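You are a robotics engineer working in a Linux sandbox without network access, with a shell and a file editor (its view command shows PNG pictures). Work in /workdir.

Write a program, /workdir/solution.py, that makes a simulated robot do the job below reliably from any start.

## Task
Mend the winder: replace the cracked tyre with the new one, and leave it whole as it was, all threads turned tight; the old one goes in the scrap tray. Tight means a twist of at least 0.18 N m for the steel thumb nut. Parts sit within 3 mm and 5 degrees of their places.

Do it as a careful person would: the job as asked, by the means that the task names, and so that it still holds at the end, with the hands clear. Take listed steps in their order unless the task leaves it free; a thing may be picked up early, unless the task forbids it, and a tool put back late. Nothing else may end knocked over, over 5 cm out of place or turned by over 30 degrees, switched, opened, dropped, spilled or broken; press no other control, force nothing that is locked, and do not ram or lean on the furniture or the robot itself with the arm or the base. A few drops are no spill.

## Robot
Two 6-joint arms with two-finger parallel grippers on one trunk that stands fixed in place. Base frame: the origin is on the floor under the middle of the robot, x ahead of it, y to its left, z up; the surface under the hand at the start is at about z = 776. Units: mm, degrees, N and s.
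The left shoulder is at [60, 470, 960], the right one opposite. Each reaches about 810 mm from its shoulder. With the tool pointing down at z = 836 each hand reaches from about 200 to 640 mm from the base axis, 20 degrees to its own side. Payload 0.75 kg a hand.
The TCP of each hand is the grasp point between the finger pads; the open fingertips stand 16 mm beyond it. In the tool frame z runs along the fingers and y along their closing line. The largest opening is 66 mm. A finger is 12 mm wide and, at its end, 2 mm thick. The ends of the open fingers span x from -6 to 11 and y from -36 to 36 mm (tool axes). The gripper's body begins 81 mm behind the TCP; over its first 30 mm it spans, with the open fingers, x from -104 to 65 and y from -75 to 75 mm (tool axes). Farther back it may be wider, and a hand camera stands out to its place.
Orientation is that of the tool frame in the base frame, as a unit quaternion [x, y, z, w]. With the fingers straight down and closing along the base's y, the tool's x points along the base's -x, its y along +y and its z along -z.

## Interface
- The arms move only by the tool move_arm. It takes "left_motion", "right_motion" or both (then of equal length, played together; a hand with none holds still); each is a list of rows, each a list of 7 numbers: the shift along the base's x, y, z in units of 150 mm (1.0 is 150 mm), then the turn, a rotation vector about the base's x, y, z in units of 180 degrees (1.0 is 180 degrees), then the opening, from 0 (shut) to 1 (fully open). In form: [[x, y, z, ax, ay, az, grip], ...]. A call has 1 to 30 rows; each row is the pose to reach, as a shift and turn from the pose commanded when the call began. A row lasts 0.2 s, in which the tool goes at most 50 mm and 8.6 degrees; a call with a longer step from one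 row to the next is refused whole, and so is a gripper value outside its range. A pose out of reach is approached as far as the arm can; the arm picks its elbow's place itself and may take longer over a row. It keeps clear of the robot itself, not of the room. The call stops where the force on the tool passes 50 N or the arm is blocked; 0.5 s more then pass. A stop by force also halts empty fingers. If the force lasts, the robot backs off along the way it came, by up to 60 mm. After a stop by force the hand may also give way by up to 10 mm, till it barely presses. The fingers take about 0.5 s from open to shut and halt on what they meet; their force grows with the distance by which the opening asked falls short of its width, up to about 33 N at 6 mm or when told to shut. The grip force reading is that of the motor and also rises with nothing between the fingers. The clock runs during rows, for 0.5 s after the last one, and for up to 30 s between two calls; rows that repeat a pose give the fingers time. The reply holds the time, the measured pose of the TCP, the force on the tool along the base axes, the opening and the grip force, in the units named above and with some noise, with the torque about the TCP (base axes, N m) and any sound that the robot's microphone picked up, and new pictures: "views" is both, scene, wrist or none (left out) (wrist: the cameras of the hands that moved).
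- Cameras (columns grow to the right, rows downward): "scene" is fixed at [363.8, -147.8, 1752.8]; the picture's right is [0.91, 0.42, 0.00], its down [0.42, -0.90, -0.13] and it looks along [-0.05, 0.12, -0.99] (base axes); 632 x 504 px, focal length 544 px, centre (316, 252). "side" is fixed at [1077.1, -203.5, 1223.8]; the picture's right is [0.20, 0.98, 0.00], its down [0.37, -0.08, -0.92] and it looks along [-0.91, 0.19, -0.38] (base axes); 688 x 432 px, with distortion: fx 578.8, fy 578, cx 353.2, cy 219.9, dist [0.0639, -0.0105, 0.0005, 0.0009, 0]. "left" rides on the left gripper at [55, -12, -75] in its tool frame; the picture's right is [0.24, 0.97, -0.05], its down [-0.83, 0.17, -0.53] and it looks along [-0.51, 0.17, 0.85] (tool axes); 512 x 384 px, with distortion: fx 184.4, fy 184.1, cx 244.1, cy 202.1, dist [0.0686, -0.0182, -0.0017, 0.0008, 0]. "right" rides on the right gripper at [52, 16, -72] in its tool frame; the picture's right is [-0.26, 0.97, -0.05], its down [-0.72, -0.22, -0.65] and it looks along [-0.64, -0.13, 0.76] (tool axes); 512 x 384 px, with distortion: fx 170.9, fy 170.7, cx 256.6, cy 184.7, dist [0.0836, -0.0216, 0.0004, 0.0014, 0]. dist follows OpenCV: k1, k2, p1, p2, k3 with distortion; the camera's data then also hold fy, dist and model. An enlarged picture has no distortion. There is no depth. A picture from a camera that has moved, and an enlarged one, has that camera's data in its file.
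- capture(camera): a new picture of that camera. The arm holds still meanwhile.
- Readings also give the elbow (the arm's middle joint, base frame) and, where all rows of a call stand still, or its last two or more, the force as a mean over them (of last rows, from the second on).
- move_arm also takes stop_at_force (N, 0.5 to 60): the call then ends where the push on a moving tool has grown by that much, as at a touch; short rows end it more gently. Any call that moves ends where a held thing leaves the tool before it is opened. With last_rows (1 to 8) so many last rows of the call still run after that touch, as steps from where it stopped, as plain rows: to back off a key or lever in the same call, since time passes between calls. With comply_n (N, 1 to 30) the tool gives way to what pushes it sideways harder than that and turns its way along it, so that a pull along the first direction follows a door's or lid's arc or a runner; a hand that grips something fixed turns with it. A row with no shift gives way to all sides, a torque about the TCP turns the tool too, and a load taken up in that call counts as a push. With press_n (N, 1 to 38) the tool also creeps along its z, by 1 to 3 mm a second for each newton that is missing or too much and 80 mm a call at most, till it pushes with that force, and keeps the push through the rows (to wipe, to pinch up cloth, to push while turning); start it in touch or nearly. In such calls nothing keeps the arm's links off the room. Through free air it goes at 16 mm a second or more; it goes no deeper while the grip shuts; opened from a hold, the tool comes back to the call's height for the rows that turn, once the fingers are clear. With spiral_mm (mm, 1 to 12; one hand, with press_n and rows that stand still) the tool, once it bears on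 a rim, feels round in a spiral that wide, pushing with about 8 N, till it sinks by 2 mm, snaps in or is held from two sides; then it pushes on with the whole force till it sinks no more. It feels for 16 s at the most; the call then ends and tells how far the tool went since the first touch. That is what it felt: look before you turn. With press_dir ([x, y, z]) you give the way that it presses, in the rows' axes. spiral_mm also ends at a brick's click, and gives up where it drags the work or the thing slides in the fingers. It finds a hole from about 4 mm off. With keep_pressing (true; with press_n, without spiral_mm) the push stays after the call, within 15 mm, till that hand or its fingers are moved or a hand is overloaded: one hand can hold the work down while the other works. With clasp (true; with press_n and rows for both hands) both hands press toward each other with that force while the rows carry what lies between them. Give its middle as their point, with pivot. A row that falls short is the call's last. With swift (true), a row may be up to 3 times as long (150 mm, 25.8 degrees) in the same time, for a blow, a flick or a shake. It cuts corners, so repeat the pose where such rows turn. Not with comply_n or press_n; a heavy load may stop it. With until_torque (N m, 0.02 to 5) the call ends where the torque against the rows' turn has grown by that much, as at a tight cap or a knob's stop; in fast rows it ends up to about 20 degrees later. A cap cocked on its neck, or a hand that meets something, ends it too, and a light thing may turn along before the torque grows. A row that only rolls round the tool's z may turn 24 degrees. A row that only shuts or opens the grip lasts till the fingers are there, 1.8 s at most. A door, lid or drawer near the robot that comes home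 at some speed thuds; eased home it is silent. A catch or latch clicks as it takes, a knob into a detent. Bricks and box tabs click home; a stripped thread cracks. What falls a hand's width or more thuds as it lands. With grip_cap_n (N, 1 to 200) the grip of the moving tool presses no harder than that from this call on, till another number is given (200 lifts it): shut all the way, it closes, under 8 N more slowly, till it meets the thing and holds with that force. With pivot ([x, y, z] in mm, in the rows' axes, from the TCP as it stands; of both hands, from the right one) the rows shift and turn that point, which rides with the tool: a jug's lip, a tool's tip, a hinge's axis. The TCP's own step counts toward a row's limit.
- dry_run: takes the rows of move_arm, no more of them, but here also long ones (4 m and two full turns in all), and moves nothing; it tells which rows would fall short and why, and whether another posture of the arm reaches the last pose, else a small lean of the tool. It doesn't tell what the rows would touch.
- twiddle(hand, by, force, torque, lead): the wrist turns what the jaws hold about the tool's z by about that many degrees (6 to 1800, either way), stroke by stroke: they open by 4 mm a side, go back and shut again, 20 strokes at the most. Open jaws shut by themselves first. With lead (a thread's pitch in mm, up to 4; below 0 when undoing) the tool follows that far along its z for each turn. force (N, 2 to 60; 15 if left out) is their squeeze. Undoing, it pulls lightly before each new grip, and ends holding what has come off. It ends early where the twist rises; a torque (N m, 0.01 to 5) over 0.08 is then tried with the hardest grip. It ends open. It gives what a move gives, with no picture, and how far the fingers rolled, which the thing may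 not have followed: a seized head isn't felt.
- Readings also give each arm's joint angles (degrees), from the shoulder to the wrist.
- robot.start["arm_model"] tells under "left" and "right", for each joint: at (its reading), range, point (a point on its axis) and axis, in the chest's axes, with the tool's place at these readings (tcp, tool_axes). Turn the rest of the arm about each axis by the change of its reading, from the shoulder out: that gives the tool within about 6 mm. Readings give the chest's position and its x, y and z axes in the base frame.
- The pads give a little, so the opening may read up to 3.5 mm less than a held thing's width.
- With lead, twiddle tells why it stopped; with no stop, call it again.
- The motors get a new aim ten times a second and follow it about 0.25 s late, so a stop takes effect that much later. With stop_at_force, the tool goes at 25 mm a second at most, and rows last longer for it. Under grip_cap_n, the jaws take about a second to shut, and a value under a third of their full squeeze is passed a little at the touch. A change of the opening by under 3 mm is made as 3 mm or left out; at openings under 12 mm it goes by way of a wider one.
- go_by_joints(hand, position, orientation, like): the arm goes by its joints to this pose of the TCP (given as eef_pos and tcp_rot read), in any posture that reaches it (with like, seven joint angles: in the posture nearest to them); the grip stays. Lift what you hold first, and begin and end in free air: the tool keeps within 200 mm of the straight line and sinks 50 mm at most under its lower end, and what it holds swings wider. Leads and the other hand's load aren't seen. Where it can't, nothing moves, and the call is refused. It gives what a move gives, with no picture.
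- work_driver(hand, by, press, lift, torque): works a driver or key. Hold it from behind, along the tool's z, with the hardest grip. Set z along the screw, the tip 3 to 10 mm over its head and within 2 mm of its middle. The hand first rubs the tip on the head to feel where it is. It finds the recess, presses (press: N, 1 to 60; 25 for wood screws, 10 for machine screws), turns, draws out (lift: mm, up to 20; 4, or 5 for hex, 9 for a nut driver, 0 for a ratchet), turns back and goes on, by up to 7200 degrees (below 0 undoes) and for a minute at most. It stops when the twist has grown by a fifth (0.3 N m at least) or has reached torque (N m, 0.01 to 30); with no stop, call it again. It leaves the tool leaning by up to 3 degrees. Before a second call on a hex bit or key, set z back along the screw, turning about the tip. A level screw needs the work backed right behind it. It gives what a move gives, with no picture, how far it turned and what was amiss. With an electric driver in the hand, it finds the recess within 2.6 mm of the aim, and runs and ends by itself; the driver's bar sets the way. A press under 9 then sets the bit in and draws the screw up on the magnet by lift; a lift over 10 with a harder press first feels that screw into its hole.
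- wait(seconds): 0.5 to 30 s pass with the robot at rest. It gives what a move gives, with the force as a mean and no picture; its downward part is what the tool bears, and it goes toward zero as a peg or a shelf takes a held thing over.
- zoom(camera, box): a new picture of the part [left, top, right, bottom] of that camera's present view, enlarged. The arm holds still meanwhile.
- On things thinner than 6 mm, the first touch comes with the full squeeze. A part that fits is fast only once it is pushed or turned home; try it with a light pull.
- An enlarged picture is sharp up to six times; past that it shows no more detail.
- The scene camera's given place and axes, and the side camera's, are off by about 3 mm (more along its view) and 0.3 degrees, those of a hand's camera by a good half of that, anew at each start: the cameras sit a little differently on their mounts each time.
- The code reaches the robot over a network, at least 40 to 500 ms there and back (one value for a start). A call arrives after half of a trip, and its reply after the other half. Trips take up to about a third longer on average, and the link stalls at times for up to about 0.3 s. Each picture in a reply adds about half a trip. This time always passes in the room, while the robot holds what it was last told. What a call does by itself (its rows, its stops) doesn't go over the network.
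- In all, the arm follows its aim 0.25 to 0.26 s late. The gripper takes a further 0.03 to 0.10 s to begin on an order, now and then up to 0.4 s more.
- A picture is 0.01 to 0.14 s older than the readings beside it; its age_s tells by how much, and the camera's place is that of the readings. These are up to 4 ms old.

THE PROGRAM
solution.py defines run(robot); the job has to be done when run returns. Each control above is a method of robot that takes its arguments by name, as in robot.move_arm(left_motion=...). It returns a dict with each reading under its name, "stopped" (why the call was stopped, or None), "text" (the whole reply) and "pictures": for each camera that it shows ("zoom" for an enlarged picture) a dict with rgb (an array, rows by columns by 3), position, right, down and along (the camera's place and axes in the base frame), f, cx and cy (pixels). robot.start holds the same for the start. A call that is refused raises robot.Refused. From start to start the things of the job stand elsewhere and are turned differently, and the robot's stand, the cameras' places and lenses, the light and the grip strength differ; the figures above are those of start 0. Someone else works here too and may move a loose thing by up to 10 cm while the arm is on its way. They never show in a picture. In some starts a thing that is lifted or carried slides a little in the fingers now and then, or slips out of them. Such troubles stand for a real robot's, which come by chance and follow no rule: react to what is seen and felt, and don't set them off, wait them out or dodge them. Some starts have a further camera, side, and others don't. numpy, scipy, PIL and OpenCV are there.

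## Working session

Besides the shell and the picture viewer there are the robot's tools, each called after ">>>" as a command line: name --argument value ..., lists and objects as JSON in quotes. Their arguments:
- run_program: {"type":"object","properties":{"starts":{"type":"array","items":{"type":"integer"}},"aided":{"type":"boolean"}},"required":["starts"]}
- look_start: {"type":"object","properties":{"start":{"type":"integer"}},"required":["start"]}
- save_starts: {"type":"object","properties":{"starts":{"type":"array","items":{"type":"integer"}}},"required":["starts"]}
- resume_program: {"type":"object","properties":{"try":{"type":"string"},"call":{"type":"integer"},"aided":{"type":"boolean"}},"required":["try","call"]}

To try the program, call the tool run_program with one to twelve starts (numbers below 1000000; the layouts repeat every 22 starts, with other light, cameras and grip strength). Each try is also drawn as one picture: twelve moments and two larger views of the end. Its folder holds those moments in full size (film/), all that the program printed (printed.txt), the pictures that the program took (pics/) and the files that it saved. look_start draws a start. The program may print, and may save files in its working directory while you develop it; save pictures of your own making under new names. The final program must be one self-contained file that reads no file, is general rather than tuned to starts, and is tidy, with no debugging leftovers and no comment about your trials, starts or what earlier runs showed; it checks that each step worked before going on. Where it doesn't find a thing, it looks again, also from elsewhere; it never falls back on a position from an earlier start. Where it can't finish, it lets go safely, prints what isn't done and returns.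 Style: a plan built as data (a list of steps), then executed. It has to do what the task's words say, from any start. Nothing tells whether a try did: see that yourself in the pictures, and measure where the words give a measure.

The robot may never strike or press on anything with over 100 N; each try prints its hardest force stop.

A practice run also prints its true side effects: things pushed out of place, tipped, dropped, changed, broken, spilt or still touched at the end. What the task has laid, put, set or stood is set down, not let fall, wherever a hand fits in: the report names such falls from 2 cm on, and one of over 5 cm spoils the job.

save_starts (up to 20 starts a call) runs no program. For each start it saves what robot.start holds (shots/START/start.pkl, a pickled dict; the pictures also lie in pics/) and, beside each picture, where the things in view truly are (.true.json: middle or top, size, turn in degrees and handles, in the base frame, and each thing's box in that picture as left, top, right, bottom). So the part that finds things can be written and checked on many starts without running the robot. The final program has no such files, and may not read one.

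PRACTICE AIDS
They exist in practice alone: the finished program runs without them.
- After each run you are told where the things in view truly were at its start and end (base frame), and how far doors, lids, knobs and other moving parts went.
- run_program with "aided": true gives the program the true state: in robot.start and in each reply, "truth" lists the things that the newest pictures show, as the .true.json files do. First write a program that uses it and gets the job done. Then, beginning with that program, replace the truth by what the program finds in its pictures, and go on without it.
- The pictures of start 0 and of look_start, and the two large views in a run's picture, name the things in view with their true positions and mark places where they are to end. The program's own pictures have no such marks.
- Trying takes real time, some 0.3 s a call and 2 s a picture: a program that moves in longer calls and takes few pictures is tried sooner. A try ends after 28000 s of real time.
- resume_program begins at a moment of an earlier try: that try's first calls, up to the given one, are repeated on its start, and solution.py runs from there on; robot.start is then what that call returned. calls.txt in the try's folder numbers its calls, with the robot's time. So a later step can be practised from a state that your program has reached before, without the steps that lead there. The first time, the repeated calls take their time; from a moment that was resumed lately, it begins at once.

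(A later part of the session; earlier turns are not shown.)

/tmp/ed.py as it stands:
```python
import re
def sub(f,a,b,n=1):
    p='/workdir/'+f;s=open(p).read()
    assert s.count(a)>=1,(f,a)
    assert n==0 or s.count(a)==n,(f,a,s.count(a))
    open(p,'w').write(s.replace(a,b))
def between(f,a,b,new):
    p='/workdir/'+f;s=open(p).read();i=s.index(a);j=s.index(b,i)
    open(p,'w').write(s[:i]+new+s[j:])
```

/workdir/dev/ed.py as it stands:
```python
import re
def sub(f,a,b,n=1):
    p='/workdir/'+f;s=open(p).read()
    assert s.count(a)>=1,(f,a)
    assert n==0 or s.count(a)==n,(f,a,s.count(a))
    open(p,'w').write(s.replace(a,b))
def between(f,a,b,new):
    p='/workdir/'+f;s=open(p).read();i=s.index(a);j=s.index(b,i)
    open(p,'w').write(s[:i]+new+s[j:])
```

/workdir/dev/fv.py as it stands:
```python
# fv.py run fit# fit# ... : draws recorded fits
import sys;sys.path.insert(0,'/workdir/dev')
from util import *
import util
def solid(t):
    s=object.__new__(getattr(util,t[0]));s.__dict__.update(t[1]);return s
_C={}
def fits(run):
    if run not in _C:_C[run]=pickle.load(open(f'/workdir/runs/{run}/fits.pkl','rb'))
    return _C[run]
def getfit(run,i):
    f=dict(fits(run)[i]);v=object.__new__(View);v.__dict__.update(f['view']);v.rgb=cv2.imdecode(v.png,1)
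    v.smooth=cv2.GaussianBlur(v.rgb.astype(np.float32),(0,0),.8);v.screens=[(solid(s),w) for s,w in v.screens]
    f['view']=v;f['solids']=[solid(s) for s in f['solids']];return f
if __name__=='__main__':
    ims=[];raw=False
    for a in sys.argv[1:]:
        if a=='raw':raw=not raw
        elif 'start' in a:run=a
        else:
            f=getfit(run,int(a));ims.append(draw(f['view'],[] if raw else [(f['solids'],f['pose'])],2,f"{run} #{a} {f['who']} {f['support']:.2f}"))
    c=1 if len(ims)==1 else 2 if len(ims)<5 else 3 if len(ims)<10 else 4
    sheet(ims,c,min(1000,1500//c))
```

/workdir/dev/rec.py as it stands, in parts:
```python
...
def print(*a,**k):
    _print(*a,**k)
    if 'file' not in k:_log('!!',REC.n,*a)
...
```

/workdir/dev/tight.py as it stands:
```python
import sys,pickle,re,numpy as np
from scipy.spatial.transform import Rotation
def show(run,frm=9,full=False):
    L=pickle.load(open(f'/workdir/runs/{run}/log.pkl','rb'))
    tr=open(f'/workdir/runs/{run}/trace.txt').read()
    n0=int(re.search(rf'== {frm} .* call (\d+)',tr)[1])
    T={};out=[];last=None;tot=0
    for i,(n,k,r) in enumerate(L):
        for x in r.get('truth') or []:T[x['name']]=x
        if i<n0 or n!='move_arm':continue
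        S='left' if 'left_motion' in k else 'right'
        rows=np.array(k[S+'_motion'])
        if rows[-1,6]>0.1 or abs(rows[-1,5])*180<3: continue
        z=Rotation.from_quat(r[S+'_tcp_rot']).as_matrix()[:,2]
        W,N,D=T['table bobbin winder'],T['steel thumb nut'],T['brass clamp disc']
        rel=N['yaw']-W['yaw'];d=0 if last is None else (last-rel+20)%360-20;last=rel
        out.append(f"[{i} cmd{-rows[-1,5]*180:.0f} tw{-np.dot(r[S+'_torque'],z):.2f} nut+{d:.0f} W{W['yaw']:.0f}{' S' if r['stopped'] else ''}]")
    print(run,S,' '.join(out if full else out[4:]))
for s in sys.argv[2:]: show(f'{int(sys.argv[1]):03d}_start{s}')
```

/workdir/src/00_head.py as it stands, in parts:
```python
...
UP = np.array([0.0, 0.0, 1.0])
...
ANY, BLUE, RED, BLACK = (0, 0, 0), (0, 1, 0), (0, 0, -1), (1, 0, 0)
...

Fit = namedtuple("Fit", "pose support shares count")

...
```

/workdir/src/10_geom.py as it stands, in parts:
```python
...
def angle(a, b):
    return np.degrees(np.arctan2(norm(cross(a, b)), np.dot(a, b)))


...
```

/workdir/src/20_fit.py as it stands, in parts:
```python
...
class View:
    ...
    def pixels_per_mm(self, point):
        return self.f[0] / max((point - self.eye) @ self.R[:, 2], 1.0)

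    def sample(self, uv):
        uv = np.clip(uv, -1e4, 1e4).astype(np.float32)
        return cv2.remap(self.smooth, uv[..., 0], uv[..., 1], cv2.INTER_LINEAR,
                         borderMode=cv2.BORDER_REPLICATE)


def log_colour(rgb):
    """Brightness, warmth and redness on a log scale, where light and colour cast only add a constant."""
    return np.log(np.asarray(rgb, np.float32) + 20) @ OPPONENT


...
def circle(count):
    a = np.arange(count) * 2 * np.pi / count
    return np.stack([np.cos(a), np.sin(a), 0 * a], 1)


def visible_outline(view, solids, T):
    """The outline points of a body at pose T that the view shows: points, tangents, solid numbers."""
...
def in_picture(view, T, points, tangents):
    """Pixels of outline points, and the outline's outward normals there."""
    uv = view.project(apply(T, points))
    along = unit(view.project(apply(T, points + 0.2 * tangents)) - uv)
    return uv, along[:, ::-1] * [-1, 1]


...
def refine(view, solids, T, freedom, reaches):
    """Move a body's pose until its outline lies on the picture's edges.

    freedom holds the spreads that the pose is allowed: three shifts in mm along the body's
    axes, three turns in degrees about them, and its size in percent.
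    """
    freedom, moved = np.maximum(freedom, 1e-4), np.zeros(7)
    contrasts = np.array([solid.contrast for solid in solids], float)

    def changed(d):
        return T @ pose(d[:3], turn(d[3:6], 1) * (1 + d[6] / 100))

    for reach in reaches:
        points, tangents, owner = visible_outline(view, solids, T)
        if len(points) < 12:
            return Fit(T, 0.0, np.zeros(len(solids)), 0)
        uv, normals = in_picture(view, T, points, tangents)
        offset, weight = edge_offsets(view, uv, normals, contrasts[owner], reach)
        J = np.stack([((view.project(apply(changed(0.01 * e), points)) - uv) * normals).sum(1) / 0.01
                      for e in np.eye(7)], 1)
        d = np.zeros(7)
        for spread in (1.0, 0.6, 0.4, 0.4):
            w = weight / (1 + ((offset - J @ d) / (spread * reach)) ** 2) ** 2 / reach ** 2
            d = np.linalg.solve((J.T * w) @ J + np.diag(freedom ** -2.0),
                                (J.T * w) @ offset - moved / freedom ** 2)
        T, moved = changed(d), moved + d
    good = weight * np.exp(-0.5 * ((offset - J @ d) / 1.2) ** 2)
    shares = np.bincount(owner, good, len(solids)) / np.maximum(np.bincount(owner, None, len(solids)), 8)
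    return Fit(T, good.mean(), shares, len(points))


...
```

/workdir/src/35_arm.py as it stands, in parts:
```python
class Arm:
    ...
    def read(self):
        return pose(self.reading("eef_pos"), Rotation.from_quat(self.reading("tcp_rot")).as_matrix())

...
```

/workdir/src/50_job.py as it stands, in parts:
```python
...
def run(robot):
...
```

```bash
cd /workdir && sed -n '/== 6 /,/== 11 /p' runs/021_start15/trace.txt | cut -c1-170 | sed -n '1,32p'; echo;  sed -n '/== 6 /,/== 7 /p' runs/021_start19/trace.txt | cut -c1-170 | sed -n '1,24p'
```

```text
== 6 put the clamp disc back call 317
 317 best_grasp left (0, 0) clamp disc [-33.9 154.4  -0.9] tilt [ 1.3 -0.7] 1 [('TRUE', [439.0, 220.0, 776.0], 0)]
 318 travel miss [ 0.7 -0.7  1.2 -0.1  0.1 -0.1] l [  3.5   7.8 102.8] tilt [-10.  -16.7] j6 91 F[-3.   1.8 -8.1] tw -0.04 w 58.3 sp 35
 319 travel miss [-0.7  1.1 -1.2  0.   0.3  0. ] l [-30.1 151.4 105.2] tilt [ 0.2 -0.1] j6 -2 F[ 14.6 -10.5  -1.1] tw 0.05 w 48.4 sp 135
 320    fit#81 recognise 0.83 n129 moved [ 0.4 -4.7 -3.1] [-0.1 -2.9  0.1]
 320 recognise clamp disc (array([437.2, 220.6, 772.6]), '2') [('TRUE', [439.0, 220.0, 776.0], 0)]
 321 best_grasp left (48, 0) clamp disc [-36.1 150.4  -4. ] tilt [-1.6 -0.4] 2 [('TRUE', [439.0, 220.0, 776.0], 0)]
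 322 travel miss [-0.9  0.1  0.   0.1 -0.1  0.2] l [-31.9 151.1 104. ] tilt [-0.1 -0.1] j6 45 F[ 6.9 -3.9  1.3] tw -0.09 w 48.4 sp 136
 323 travel miss [-1.8  0.1 -1.9  0.1 -0.  -0.1] l [-31.  151.1  35.8] tilt [-0. -0.] j6 45 F[ 4.9 -1.8  5.5] tw -0.02 w 48.4 sp 148
 324    fit#82 recognise 0.14 n124 moved [ 3.7 -8.2 -3. ] [-0.8  0.5 -0. ]
 324 recognise clamp disc None [('TRUE', [502.0, 236.0, 776.0], 0)]
!! 324 put the clamp disc back: the clamp disc is not where it was
 325 travel miss [ 1.2 -0.1  1.8  0.  -0.3 -0.1] l [-32.2 151.2 102.2] tilt [-0.4 -0.1] j6 45 F[-1.8  0.7 -8.9] tw -0.00 w 48.4 sp 136
 326 travel miss [ 0.9  0.8  1.5 -0.2 -0.4 -0.1] l [-174.4  445.9  226.2] tilt [-0.4  0.2] j6 -2 F[ 2.2  0.  -8.3] tw 0.05 w 48.4 sp 262
 328    fit#83 recognise 0.18 n136 moved [1.3 6.  0.2] [-0.1 -5.  -0.2]
 328    fit#84 recognise 0.61 n137 moved [  4.3  -4.2 -13.3] [-11.5  -1.5   2.8]
 328 recognise clamp disc (array([580.2, 169.4, 775.8]), '72') [('TRUE', [502.0, 236.0, 776.0], 0)]
 328 best_grasp left (-56, 44) clamp disc [107.   95.    2.1] tilt [-3.1 54.3] 72 [('TRUE', [502.0, 236.0, 776.0], 0)]
 330 travel miss [ 1.7 -1.7  2.8 -0.4 -0.3  0. ] l [104.7 107.1 101.2] tilt [  2.  -39.4] j6 -92 F[-19.5   5.1   0.4] tw -0.04 w 48.4 sp 68
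 331    fit#85 recognise 0.20 n105 moved [ 9.  10.7 -1.9] [ 1.6 -2.2  6.6]
 331    fit#86 recognise 0.25 n84 moved [  8.8   2.  -12.1] [-6.1 -2.  -0.1]
 331    fit#87 recognise 0.30 n55 moved [ 15.    1.7 -17.6] [ 0.4 -5.2 -1.7]
 331    fit#88 recognise 0.33 n35 moved [ 13.8  13.7 -18.9] [ 1.  -2.6  0.2]
 331    fit#89 recognise 0.59 n79 moved [ 8.1  7.7 -0.7] [-7.1  2.2  3.8]
 331 recognise clamp disc (array([588.5, 174.5, 783. ]), '53') [('TRUE', [502.0, 236.0, 776.0], 0)]
 332 best_grasp left (-24, -4) clamp disc [114.7 107.6   8.1] tilt [  4.4 -45.6] 53 [('TRUE', [502.0, 236.0, 776.0], 0)]
 334 travel miss [ 0.4  0.1  0.8  0.2 -0.3 -0. ] l [113.1  98.4 103.2] tilt [12.5 11. ] j6 -37 F[-25.1  18.4  -2.8] tw -0.06 w 48.4 sp 7
 335 travel miss [-0.7  0.2 -2.   0.1  0.  -0.4] l [114.2  98.3  57.4] tilt [12.7 11.1] j6 -34 F[ 6.2 -3.6  5.3] tw -0.04 w 48.4 sp 13
 336    fit#90 recognise 0.19 n120 moved [2.3 0.5 2. ] [ 4.  -0.5 -1.1]
 336 recognise clamp disc None [('TRUE', [502.0, 236.0, 776.0], 0)]
!! 336 put the clamp disc back: the clamp disc is not where it was
 337 travel miss [ 1.6 -0.4  5.5 -0.1 -0.5 -0.1] l [112.6  98.7  98.5] tilt [12.2 11.2] j6 -36 F[-22.9  17.2  -3.7] tw -0.01 w 48.4 sp 7

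== 6 put the clamp disc back call 344
 344 best_grasp right (0, 0) clamp disc [-118.8   24.2   -2.3] tilt [-0.6  0.7] 1 [('TRUE', [293.0, -11.0, 776.0], 0)]
 345 travel miss [ 0.2  0.1  1.   0.2 -0.1  0.1] r [  0.2   2.5 103. ] tilt [0.7 0.6] j6 -23 F[ 0.2  0.4 -7.9] tw 0.00 w 61.2 sp 42
 346 travel miss [-0.2 -0.4 -0.8 -0.1 -0.2 -0. ] r [-117.2   27.9  104.8] tilt [ 0.6 -0.2] j6 1 F[10.9 19.3 -2.2] tw -0.04 w 50.2 sp 79
 347    fit#79 recognise 0.87 n130 moved [-1.4  4.5  1.8] [ 1.3 -0.7 -0. ]
 347 recognise clamp disc (array([293.2, -10.8, 776.1]), '1') [('TRUE', [293.0, -11.0, 776.0], 0)]
 348 best_grasp right (-32, 0) clamp disc [-114.8   27.1   -0.4] tilt [-1.3 -0.6] 1 [('TRUE', [293.0, -11.0, 776.0], 0)]
 349 travel miss [ 0.6  0.1  1.4  0.1  0.  -0.4] r [-112.5   28.7  102.6] tilt [ 0.1 -0.2] j6 32 F[ -9.4 -16.2  -1.6] tw 0.07 w 50.2 sp 76
 350 travel miss [-0.3 -0.7 -1.6 -0.1  0.2  0.3] r [-111.6   29.5   39. ] tilt [ 0.2 -0. ] j6 33 F[2.5 2.9 5.7] tw -0.02 w 50.2 sp 86
 351    fit#80 recognise 0.09 n128 moved [7.  4.4 3.5] [ 1.6 -0.4  0. ]
 351 recognise clamp disc None [('TRUE', [272.0, 55.0, 776.0], 0)]
!! 351 put the clamp disc back: the clamp disc is not where it was
 352 travel miss [0.9 1.  0.2 0.  0.  0.1] r [-112.5   28.5  103.8] tilt [ 0.2 -0. ] j6 33 F[-0.2 -0.5 -7.9] tw -0.00 w 50.2 sp 77
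 354 travel miss [ 1.4  0.7  1.   0.1 -0.1 -0.5] r [-109.6 -480.   226.8] tilt [-0.1 -0.1] j6 0 F[-9.4  1.4 -6.1] tw -0.05 w 50.2 sp 266
 356    fit#81 recognise 0.12 n135 moved [-14.1  15.9   1.9] [0.1 1.6 0. ]
 356    fit#82 recognise 0.14 n126 moved [-13.3  11.7  -4.5] [-0.2  1.3  0.8]
 356    fit#83 recognise 0.65 n127 moved [-0.6 -1.1 -0.3] [10.8 -1.3 -2.8]
 356 recognise clamp disc (array([ 391., -255.,  778.]), '71') [('TRUE', [272.0, 55.0, 776.0], 0)]
 356 best_grasp right (48, 40) clamp disc [ -16.9 -213.1    4.4] tilt [ -3.1 -54. ] 71 [('TRUE', [272.0, 55.0, 776.0], 0)]
 358 travel miss [ 1.1  2.   1.6  0.2 -0.2 -0.1] r [ -18.2 -224.7  102.4] tilt [ 0.9 36.8] j6 -112 F[-8.7 -3.4  2.6] tw 0.06 w 50.2 sp 264
 359    fit#84 recognise 0.19 n130 moved [-17.3   2.9  -3. ] [-1.1  0.7  1.7]
 359    fit#85 recognise 0.22 n128 moved [-17.1   5.5  -6.2] [-1.7 -4.8 -0.8]
 359    fit#86 recognise 0.34 n102 moved [ 18.    0.3 -21.2] [-8.   1.4 -0.9]
 359    fit#87 recognise 0.55 n79 moved [19.1  2.7 -9.3] [ 3.5  1.9 -3.2]
```

```bash
cd /workdir && python3 dev/fv.py 021_start15 84 89 021_start19 83 021_start16 100 102 raw 102; for s in 18 21 14 10; do sed -n '/== 9 /,/== 10 /p' runs/021_start$s/trace.txt | grep -E "wring|bear 9" | sed -E 's/.*bear 9.0 . \[.* ([0-9.]+) ?\] tilt.*/\n z\1:/; s/.* tw (\S+) .*/\1/' | tr '\n' ' ' | sed 's/  z/\n z/g' | head -14; echo; done
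```

```text
 z78.8: 0.10 0.15 0.15 0.20 0.17 0.23 0.25 0.26 0.29 0.29 0.37 0.37 0.36 0.34 
 z79.9: 0.35 0.34 0.26 0.19 
 z78.8: 0.30 0.34 0.28 
 z79.1: 0.22 0.37 0.30 0.25 
 z80.3: 0.18 0.33 0.31 
 z78.5: 0.02 0.29 0.36 
 z79.6: 0.03 0.23 0.25 
 z80.8: 0.06 0.26 0.29 
 z79.2: 0.01 0.11 0.26 
 z80.1: 0.01 0.16 0.34 
 z78.9: 0.04 0.17 0.38 
 z79.1: 0.02 0.14 0.25 
 z79.1: 0.05 0.12 0.30 


 z77.2: 0.11 0.13 0.15 0.09 0.07 0.13 0.21 
 z75.7: 0.20 0.23 0.23 0.24 0.26 0.29 0.35 0.32 0.36 0.29 
 z76.: 0.07 0.20 0.38 0.32 0.30 
 z75.4: 0.06 0.08 0.27 0.32 
 z76.: 0.05 -0.00 0.21 
 z76.3: 0.07 0.06 0.22 0.33 
 z74.7: 0.07 -0.02 0.18 
 z75.9: 0.13 0.04 0.12 0.29 
 z75.9: 0.09 0.02 0.13 
 z76.1: 0.13 0.05 0.08 
 z74.5: 0.13 0.07 0.08 0.31 
 z76.4: 0.19 0.10 0.07 0.22 
 z75.2: 0.20 0.14 0.04 0.16 


 z74.3: 0.19 0.19 
 z76.5: 0.10 0.15 0.15 0.17 0.17 0.18 0.20 0.22 
 z73.9: -0.03 
 z74.: 0.00 0.14 0.23 
 z74.5: -0.06 0.20 
 z70.6: 0.12 0.21 0.24 0.33 0.32 0.33 0.30 

 z74.1: 0.13 0.20 0.18 0.14 
 z76.4: 0.20 0.22 0.22 0.23 0.24 0.26 0.16 0.15 
 z74.9: 0.29 0.22 0.21 
 z75.7: 0.34 0.36 0.32 0.24 
 z74.6: 0.19 0.31 0.29 0.32 0.35 0.26 0.29 0.27 0.46 0.41 
```

View /workdir/m.png

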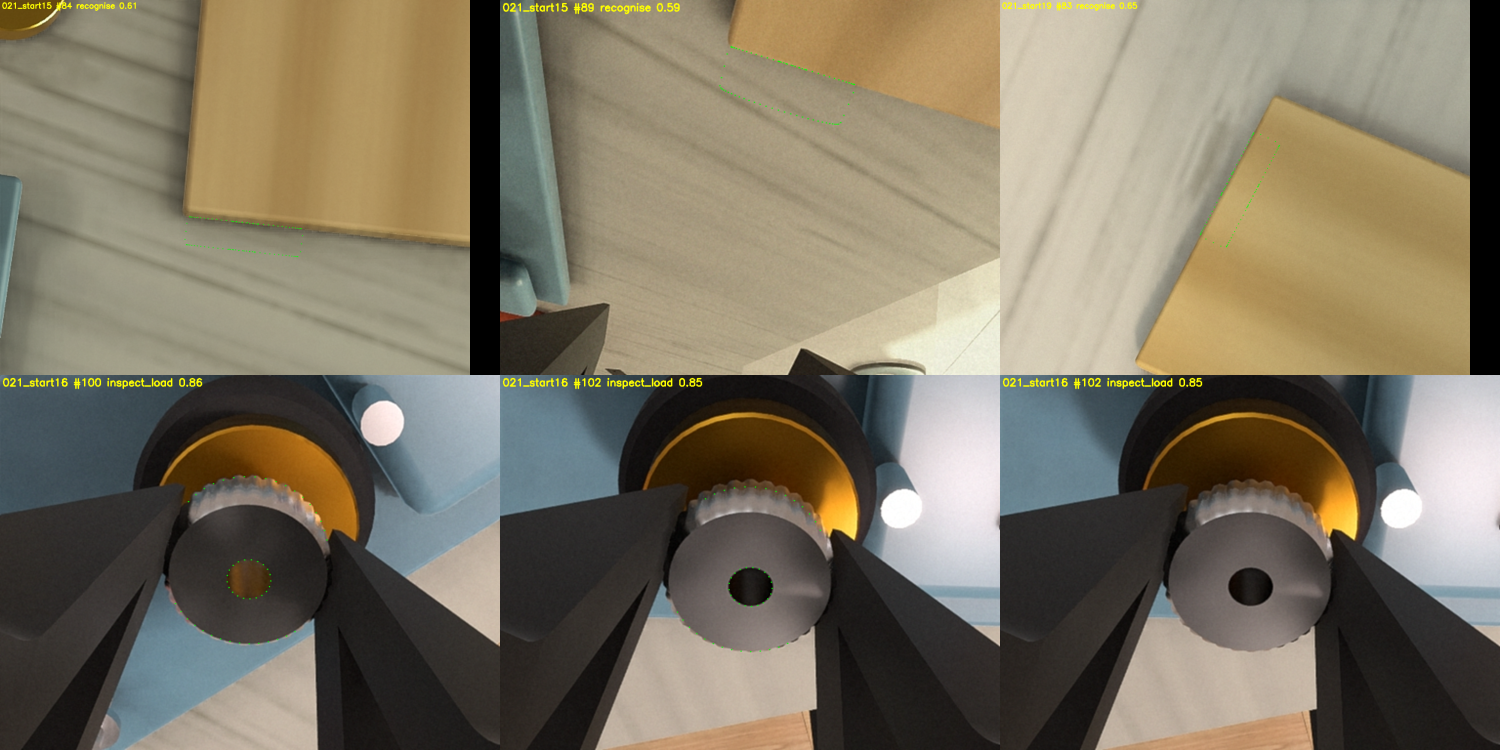

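```bash
cd /workdir && sed -n '/== 9 /,/== 10 /p' runs/021_start14/trace.txt | grep -vE "fit#|sight" | cut -c1-150 | sed -E 's/tilt \[[^]]*\]//; s/miss \[[^]]*\]//' | head -70; python3 dev/tight.py 21 14 | sed 's/cmd5 //g'; python3 dev/tplot.py 21 10 11 13 14 17 18 19 21 24
```

```text
== 9 tighten the thumb nut call 550
 551 roll 50 r [-3.   1.8 73.6]  j6 -40 F[ 3.   3.1 -1.6] tw -0.00 w 36.9 sp 12
 553 gauge [ 0.1  0.1 54. ]  level 55.53
 555 settle 2 calls  r [ 1.   3.4 75.1]  j6 -41 F[-13.7 -12.3  -2.5] tw 0.00 w 36.9 sp 12
 556 set_grip r [ 0.6  3.3 75. ]  j6 -41 F[20.1 19.   6.3] tw 0.04 w 22.2 sp 12 32.7
 557 bear 9.0 r [ 0.5  3.2 74.3]  j6 -41 F[12.8 14.5 20.9] tw -0.03 w 22.4 sp 12
 558 wring r [ 0.7  3.3 74. ]  j6 -37 F[-15.7 -14.8  13.1] tw 0.19 w 22.2 sp 12
 559 wring r [ 1.1  2.9 70.5]  j6 -32 F[19.5 18.  18.7] tw 0.19 w 22.4 sp 12
 560 bear 0 r [ 1.1  3.  70.4]  j6 -31 F[-5.1 -3.2  0.3] tw -0.08 w 22.4 sp 13
 561 set_grip r [ 1.6  2.6 70.6]  j6 -31 F[-2.  -3.2 -2.4] tw -0.02 w 37.4 sp 13 0.1
 562 roll -8 r [ 1.   2.6 68.7]  j6 -40 F[16.  15.   1.2] tw -0.06 w 37.4 sp 13
 564 gauge [ 0.2  0.  54. ]  level 55.61
 566 settle 2 calls  r [-0.2  3.4 74. ]  j6 -41 F[-14.  -11.1  -3.8] tw -0.03 w 37.4 sp 12
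 567 set_grip r [ 0.   3.8 76.7]  j6 -41 F[-25.2 -23.2  -3.1] tw 0.01 w 22.2 sp 11 32.8
 568 bear 9.0 r [ 0.1  3.7 76.5]  j6 -41 F[-11.3  -9.2  14.2] tw -0.01 w 22.2 sp 11
 569 wring r [ 0.6  3.6 75.5]  j6 -36 F[ 5.6  5.9 16.6] tw 0.10 w 22.2 sp 11
 570 wring r [ 0.9  3.5 75.1]  j6 -31 F[ 2.2  1.6 15.3] tw 0.15 w 22.2 sp 11
 571 wring r [ 1.3  3.4 74.3]  j6 -26 F[ 2.3  1.9 15.8] tw 0.15 w 22.2 sp 11
 572 wring r [ 1.7  3.3 74.3]  j6 -22 F[-13.8 -12.9  11.6] tw 0.17 w 22.2 sp 10
 573 wring r [ 1.8  3.1 74.4]  j6 -17 F[ 1.6  1.3 14.8] tw 0.17 w 22.2 sp 10
 574 wring r [ 2.1  2.9 74.4]  j6 -12 F[-3.8 -3.9 13.4] tw 0.18 w 22.2 sp 10
 575 wring r [ 2.4  2.9 74.1]  j6 -7 F[ 0.1 -0.6 14.9] tw 0.20 w 22.2 sp 10
 576 wring r [ 2.9  2.6 73.6]  j6 -2 F[ 1.   1.  14.8] tw 0.22 w 22.2 sp 10
 577 bear 0 r [ 2.6  2.4 73.7]  j6 -2 F[-26.1 -24.   -3.9] tw 0.03 w 22.2 sp 9
 578 set_grip r [ 3.4  2.7 74.6]  j6 -2 F[-13.4 -12.8  -5.6] tw 0.02 w 37.2 sp 9 0.1
 579 roll -37 r [ 4.   2.7 71.8]  j6 -39 F[17.8 17.2  0.9] tw -0.02 w 37.2 sp 9
 581 gauge [ 0.1  0.  53.7]  level 55.29
 583 settle 2 calls  r [ 0.1  3.  73.5]  j6 -41 F[-10.7 -10.3  -5. ] tw 0.03 w 37.2 sp 9
 584 set_grip r [-0.1  2.9 75.2]  j6 -40 F[-25.7 -24.   -5.8] tw 0.01 w 22.8 sp 8 33.2
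 585 bear 9.0 r [-0.2  2.7 73.9]  j6 -40 F[-12.2 -11.8  12. ] tw -0.04 w 22.8 sp 8
 586 wring r [-0.1  2.5 70.8]  j6 -36 F[-15.5 -15.   10.2] tw -0.03 w 22.4 sp 7
 587 bear 0 r [-0.7  2.2 71. ]  j6 -35 F[-23.1 -20.   -3.7] tw -0.00 w 22.4 sp 6
 588 set_grip r [ 0.   2.9 72.7]  j6 -35 F[-14.  -12.6  -3.5] tw -0.01 w 37.4 sp 6 0.0
 589 roll -4 r [ 0.2  3.2 72.7]  j6 -40 F[-6.  -5.8 -2. ] tw -0.04 w 37.4 sp 6
 591 gauge [ 0.1  0.  53.7]  level 55.21
 594 settle 3 calls  r [ 0.8  3.  74.2]  j6 -41 F[ 2.4  1.8 -1.2] tw 0.03 w 37.4 sp 13
 595 set_grip r [ 0.5  2.9 74.2]  j6 -41 F[-7.6 -5.8 -0.3] tw -0.05 w 22.8 sp 13 32.6
 596 bear 9.0 r [ 0.7  2.9 74. ]  j6 -41 F[-16.2 -14.3  14.3] tw -0.03 w 22.8 sp 13
 597 wring r [ 0.9  2.6 72.3]  j6 -36 F[ 3.5  3.2 16.1] tw 0.00 w 22.4 sp 12
 598 wring r [ 0.9  2.3 71.5]  j6 -31 F[-3.7 -5.1 13.1] tw 0.14 w 22.2 sp 12
 599 wring r [ 1.   2.1 71. ]  j6 -27 F[-9.1 -9.7 12.4] tw 0.23 w 22.2 sp 12
 600 bear 0 r [ 1.   2.1 71. ]  j6 -27 F[-8.5 -8.8  0. ] tw -0.07 w 22.2 sp 12
 601 set_grip r [ 0.8  1.3 70.6]  j6 -27 F[-10.  -11.5  -3.6] tw -0.07 w 37.2 sp 12 0.1
 602 roll -12 r [ 1.2  1.9 73.7]  j6 -39 F[-13.8 -13.3  -2. ] tw -0.07 w 37.2 sp 11
 604 gauge [ 0.1  0.  53.8]  level 55.40
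 607 settle 3 calls  r [ 0.2  3.8 75.2]  j6 -41 F[ 2.4  2.3 -0.7] tw 0.02 w 37.2 sp 11
 608 set_grip r [ 0.2  3.8 74.6]  j6 -41 F[11.7 12.2  1.6] tw -0.00 w 23.0 sp 11 32.5
 609 bear 9.0 r [ 0.3  3.7 74.5]  j6 -41 F[-15.9 -13.6  14.4] tw 0.01 w 23.0 sp 11
 610 wring r [ 0.6  3.4 72.8]  j6 -36 F[ 8.1  7.6 19. ] tw -0.06 w 22.6 sp 10
 611 wring r [ 0.8  3.  70.7]  j6 -32 F[19.2 18.4 18.8] tw 0.20 w 22.4 sp 11
 612 bear 0 r [ 0.7  3.1 70.7]  j6 -32 F[13.3 12.3  3.5] tw -0.10 w 22.4 sp 11
 613 set_grip r [ 0.6  3.3 70.9]  j6 -32 F[9.8 8.5 0. ] tw -0.03 w 37.4 sp 11 0.0
 614 roll -7 r [-0.3  2.  64.8]  j6 -39 F[20.3 18.1  0.6] tw -0.02 w 37.4 sp 12
 616 gauge [ 0.2  0.  54. ]  level 55.55
 620 settle 4 calls  r [ 0.9  4.1 75.2]  j6 -41 F[13.9 11.8  2.5] tw 0.02 w 37.4 sp 10
 621 set_grip r [ 0.3  3.9 74.3]  j6 -40 F[21.7 19.2  5.8] tw -0.03 w 23.0 sp 10 33.0
 622 bear 9.0 r [ 0.   3.5 70.6]  j6 -40 F[16.4 15.1 19.1] tw 0.00 w 23.2 sp 12
 623 wring r [ 0.4  3.  70.3]  j6 -36 F[-15.4 -14.1  13.9] tw 0.12 w 22.6 sp 10
 624 wring r [ 0.7  3.1 70.3]  j6 -32 F[-2.7 -2.8 16.4] tw 0.21 w 22.4 sp 11
 625 wring r [ 0.9  2.7 70.2]  j6 -27 F[15.3 14.9 20.7] tw 0.24 w 22.2 sp 11
 626 wring r [ 1.2  2.3 69.9]  j6 -22 F[-15.3 -14.   12.5] tw 0.33 w 22.2 sp 11
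 627 wring r [ 1.4  2.1 69.9]  j6 -17 F[ 6.6  5.1 18.6] tw 0.32 w 22.2 sp 10
 628 wring r [ 1.6  2.  69.9]  j6 -12 F[ 1.4 -0.5 17.5] tw 0.33 w 22.2 sp 10
 629 wring r [ 1.7  1.8 69.9]  j6 -7 F[ 5.3  2.9 17.8] tw 0.30 w 22.2 sp 10
 630 bear 0 r [ 1.7  1.8 69.9]  j6 -7 F[-12.1 -10.6   0.1] tw -0.12 w 22.2 sp 10
 631 set_grip r [ 1.2  1.5 70.3]  j6 -7 F[-10.1  -9.9  -2.3] tw -0.06 w 37.2 sp 10 0.1
!! 631 The thumb nut holds 0.32 N m.
   cpu 2
   truth table bobbin winder [477.0, -54.0, 811.0] -89.0 0
   truth new tyre [478.0, -65.0, 821.0] -53.0 0
021_start14 right [571 tw0.17 nut+3 W-89] [572 tw0.18 nut+5 W-89] [573 tw0.18 nut+5 W-89] [574 tw0.20 nut+5 W-89] [575 tw0.21 nut+4 W-89] [576 tw0.23 nut+5 W-89] [586 tw-0.01 nut+0 W-89] [597 tw0.02 nut+0 W-89] [598 tw0.15 nut+0 W-89] [599 tw0.25 nut+2 W-89] [610 tw-0.05 nut+0 W-89] [611 tw0.22 nut+0 W-89] [623 tw0.13 nut+0 W-89] [624 tw0.23 nut+1 W-89] [625 tw0.25 nut+2 W-89] [626 tw0.34 nut+3 W-89] [627 tw0.34 nut+5 W-89] [628 tw0.34 nut+4 W-89] [629 tw0.31 nut+5 W-89]
```

View /workdir/m.png

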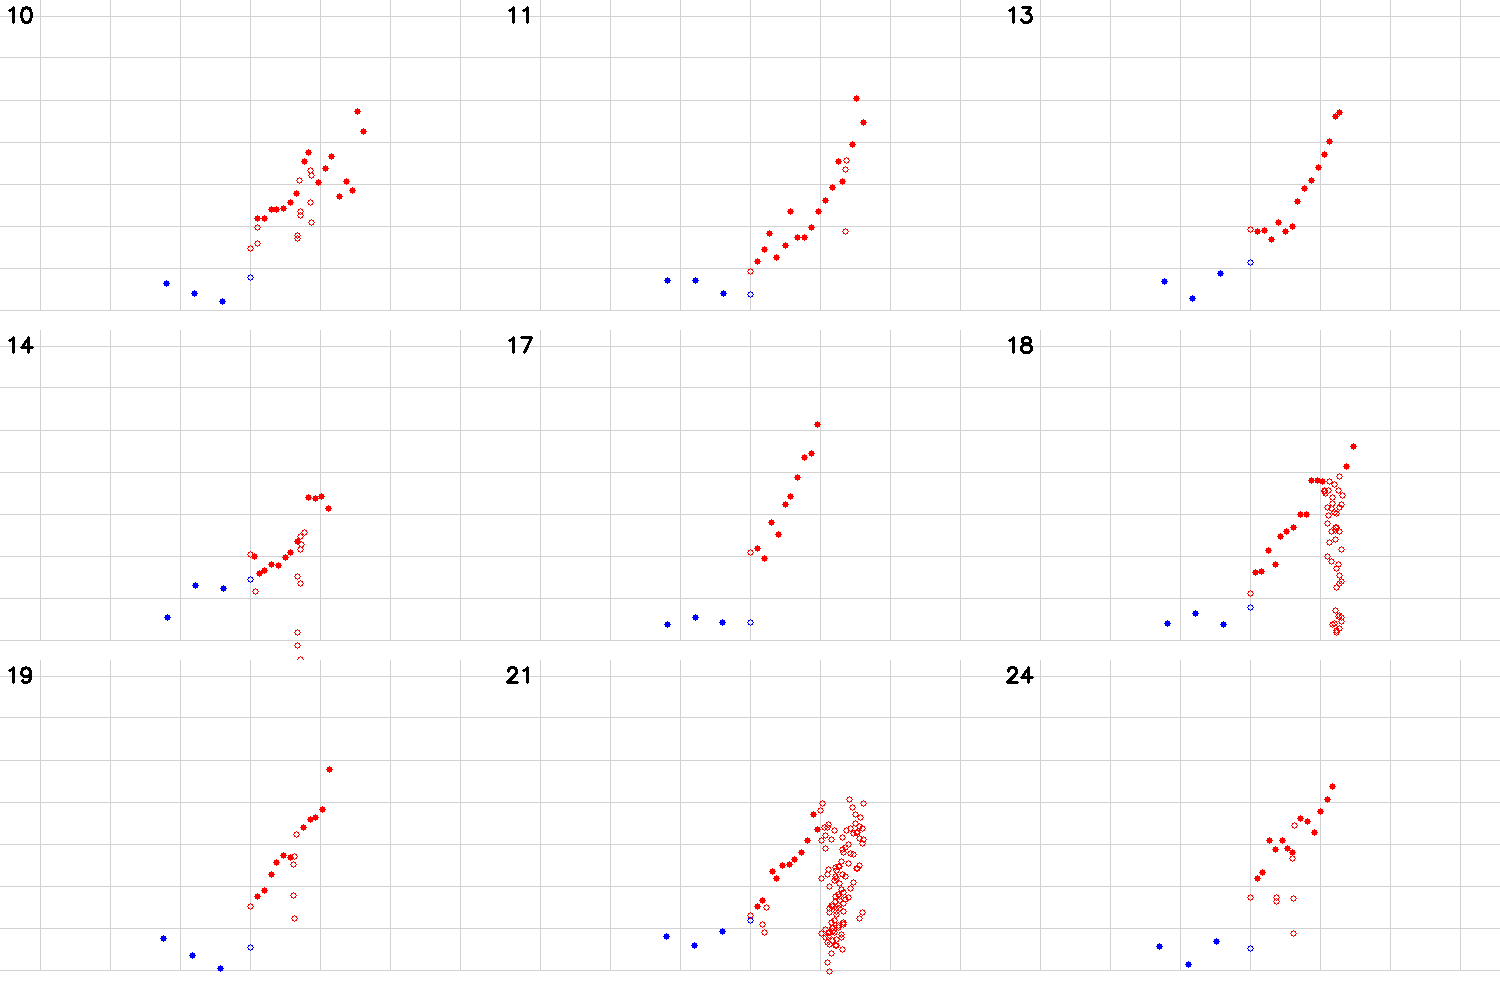

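```bash
cd /workdir && grep -n "shares" src/*.py; cat > /tmp/e.py <<'EOF'
exec(open('/workdir/dev/ed.py').read())
sub('src/00_head.py','"pose support shares count"','"pose support weakest count"')
sub('src/20_fit.py','return Fit(T, 0.0, np.zeros(len(solids)), 0)','return Fit(T, 0.0, 0.0, 0)')
sub('src/20_fit.py','''    shares = np.bincount(owner, good, len(solids)) / np.maximum(np.bincount(owner, None, len(solids)), 8)
    return Fit(T, good.mean(), shares, len(points))''','''    sides = normals @ circle(12)[:, :2].T > 0.7
    return Fit(T, good.mean(), np.min((good @ sides + 0.5) / (sides.sum(0) + 1)), len(points))''')
sub('src/20_fit.py','''    axes, three turns in degrees about them, and its size in percent.
''','''    axes, three turns in degrees about them, and its size in percent. The fit's support is the
    share of the outline that has found edges; weakest is the same for its worst side.
''')
EOF
python3 /tmp/e.py
cat > /tmp/b.py <<'EOF'
import sys;sys.path.insert(0,'/workdir/dev')
from fv import *
from multiprocessing import Pool
def colour(v,f):
    T=f['pose'];p,t,o=visible_outline(v,f['solids'][:1],T);uv,n=in_picture(v,T,p,t)
    return np.median(log_colour(v.sample((uv-1.5*v.pixels_per_mm(T[:3,3])*n)[None]))[0],axis=0)
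def job(run):
    F=fits(run);out=[]
    for i,f in enumerate(F):
        if f['who']!='recognise' or f['support']<.55 or(i+1<len(F) and F[i+1]['n']==f['n']):continue
        f=getfit(run,i);r=refine(f['view'],f['solids'],f['pose'],f['freedom'],(2,1.5))
        s=f['solids'][0]
        out.append((s.radius+(s.contrast!=ANY)*.1,r.support,r.weakest,r.count,*colour(f['view'],f),f['view'].eye[2]>1100,angle(f['pose'][:3,2],UP),int(run.split('start')[1]),i))
    return out
A=np.array(sum(Pool(8).map(job,[d.split('/')[-1] for d in glob.glob('/workdir/runs/02[01]_start*')]),[]))
for r in sorted(set(A[:,0])):
  for far in (0,1):
    B=A[(A[:,0]==r)&(A[:,7]==far)&(np.abs(A[:,8]-90)>55)]
    if len(B):print(r,far,len(B),'\n',np.percentile(B[:,1:7],[0,5,50,95,100],axis=0))
print(A[(np.abs(A[:,8]-90)<=55)|(A[:,2]<.35)])
EOF
python3 /tmp/b.py; nproc
```

```text
src/00_head.py:52:Fit = namedtuple("Fit", "pose support shares count")
src/20_fit.py:266:    shares = np.bincount(owner, good, len(solids)) / np.maximum(np.bincount(owner, None, len(solids)), 8)
src/20_fit.py:267:    return Fit(T, good.mean(), shares, len(points))
12.5 0 70 
 [[ 0.63  0.47 70.    4.6  -0.01 -0.  ]
 [ 0.66  0.5  76.    4.71  0.04  0.01]
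 [ 0.75  0.6  76.    4.92  0.13  0.08]
 [ 0.81  0.71 76.    5.22  0.21  0.11]
 [ 0.84  0.74 76.    5.53  0.22  0.11]]
18.0 0 60 
 [[  0.7    0.57 101.     3.86   0.92   0.15]
 [  0.75   0.61 105.85   4.17   0.96   0.18]
 [  0.85   0.76 127.     4.56   1.15   0.29]
 [  0.88   0.82 130.     4.87   1.49   0.37]
 [  0.89   0.85 130.     5.01   1.64   0.4 ]]
18.0 1 1 
 [[  0.85   0.75 136.     4.78   1.35   0.23]
 [  0.85   0.75 136.     4.78   1.35   0.23]
 [  0.85   0.75 136.     4.78   1.35   0.23]
 [  0.85   0.75 136.     4.78   1.35   0.23]
 [  0.85   0.75 136.     4.78   1.35   0.23]]
23.05 0 16 
 [[  0.81   0.65 140.     4.46   0.48   0.2 ]
 [  0.83   0.66 140.     4.48   0.5    0.21]
 [  0.89   0.79 141.     4.9    0.62   0.27]
 [  0.92   0.89 141.     5.06   0.71   0.34]
 [  0.94   0.91 141.     5.06   0.73   0.35]]
23.05 1 13 
 [[  0.76   0.54 135.     4.79   0.53   0.2 ]
 [  0.8    0.65 135.     4.79   0.55   0.21]
 [  0.91   0.82 141.     4.95   0.62   0.26]
 [  0.95   0.91 141.     5.08   0.78   0.38]
 [  0.96   0.93 141.     5.09   0.8    0.39]]
23.150000000000002 0 45 
 [[  0.84   0.66  87.     3.75   0.01  -0.01]
 [  0.87   0.73 135.     3.8    0.02   0.01]
 [  0.94   0.86 141.     4.08   0.11   0.07]
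 [  0.98   0.95 141.     4.3    0.18   0.1 ]
 [  0.98   0.96 141.     4.33   0.2    0.11]]
23.150000000000002 1 16 
 [[  0.95   0.82 135.     4.06   0.01  -0.01]
 [  0.95   0.87 139.5    4.08   0.04   0.  ]
 [  0.98   0.96 141.     4.2    0.09   0.06]
 [  0.99   0.97 141.     4.38   0.18   0.14]
 [  0.99   0.97 141.     4.39   0.24   0.17]]
[[ 18.     0.62   0.05 138.     5.1    0.53   0.15   1.    70.87  19.    83.  ]
 [ 18.     0.67   0.06 124.     4.34   0.59   0.2    0.    56.29  19.    88.  ]
 [ 18.     0.63   0.1  138.     5.06   0.12   0.03   1.    70.18  19.    93.  ]
 [ 18.     0.67   0.06 125.     4.44   0.57   0.18   0.    54.09  19.    98.  ]
 [ 18.     0.46   0.04  92.     4.99   0.18   0.03   1.    71.58  15.    84.  ]
 [ 18.     0.7    0.15 125.     5.05   0.25   0.08   0.    53.06  15.    89.  ]
 [ 18.     0.6    0.05 137.     4.99   0.18   0.03   1.    71.57  15.    92.  ]
 [ 18.     0.59   0.11  79.     5.05   0.25   0.07   0.    52.91  15.    96.  ]
 [ 18.     0.61   0.07 137.     4.99   0.18   0.03   1.    71.58  15.    99.  ]
 [ 18.     0.7    0.11 125.     5.1    0.25   0.08   0.    52.98  15.   104.  ]
 [ 18.     0.46   0.04  92.     4.99   0.18   0.03   1.    71.57  15.   108.  ]
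 [ 18.     0.7    0.11 125.     5.11   0.25   0.07   0.    52.53  15.   113.  ]
 [ 18.     0.6    0.06 137.     4.99   0.18   0.03   1.    71.57  15.   116.  ]
 [ 18.     0.58   0.13  79.     5.05   0.25   0.08   0.    53.    15.   120.  ]
 [ 18.     0.6    0.05 137.     4.99   0.18   0.03   1.    71.57  15.   124.  ]
 [ 18.     0.59   0.15  79.     5.06   0.25   0.07   0.    52.71  15.   128.  ]
 [ 18.     0.47   0.05  92.     4.99   0.18   0.03   1.    71.57  15.   130.  ]
 [ 18.     0.74   0.1  113.     4.97   0.26   0.08   0.    90.28  15.   133.  ]]
2
```

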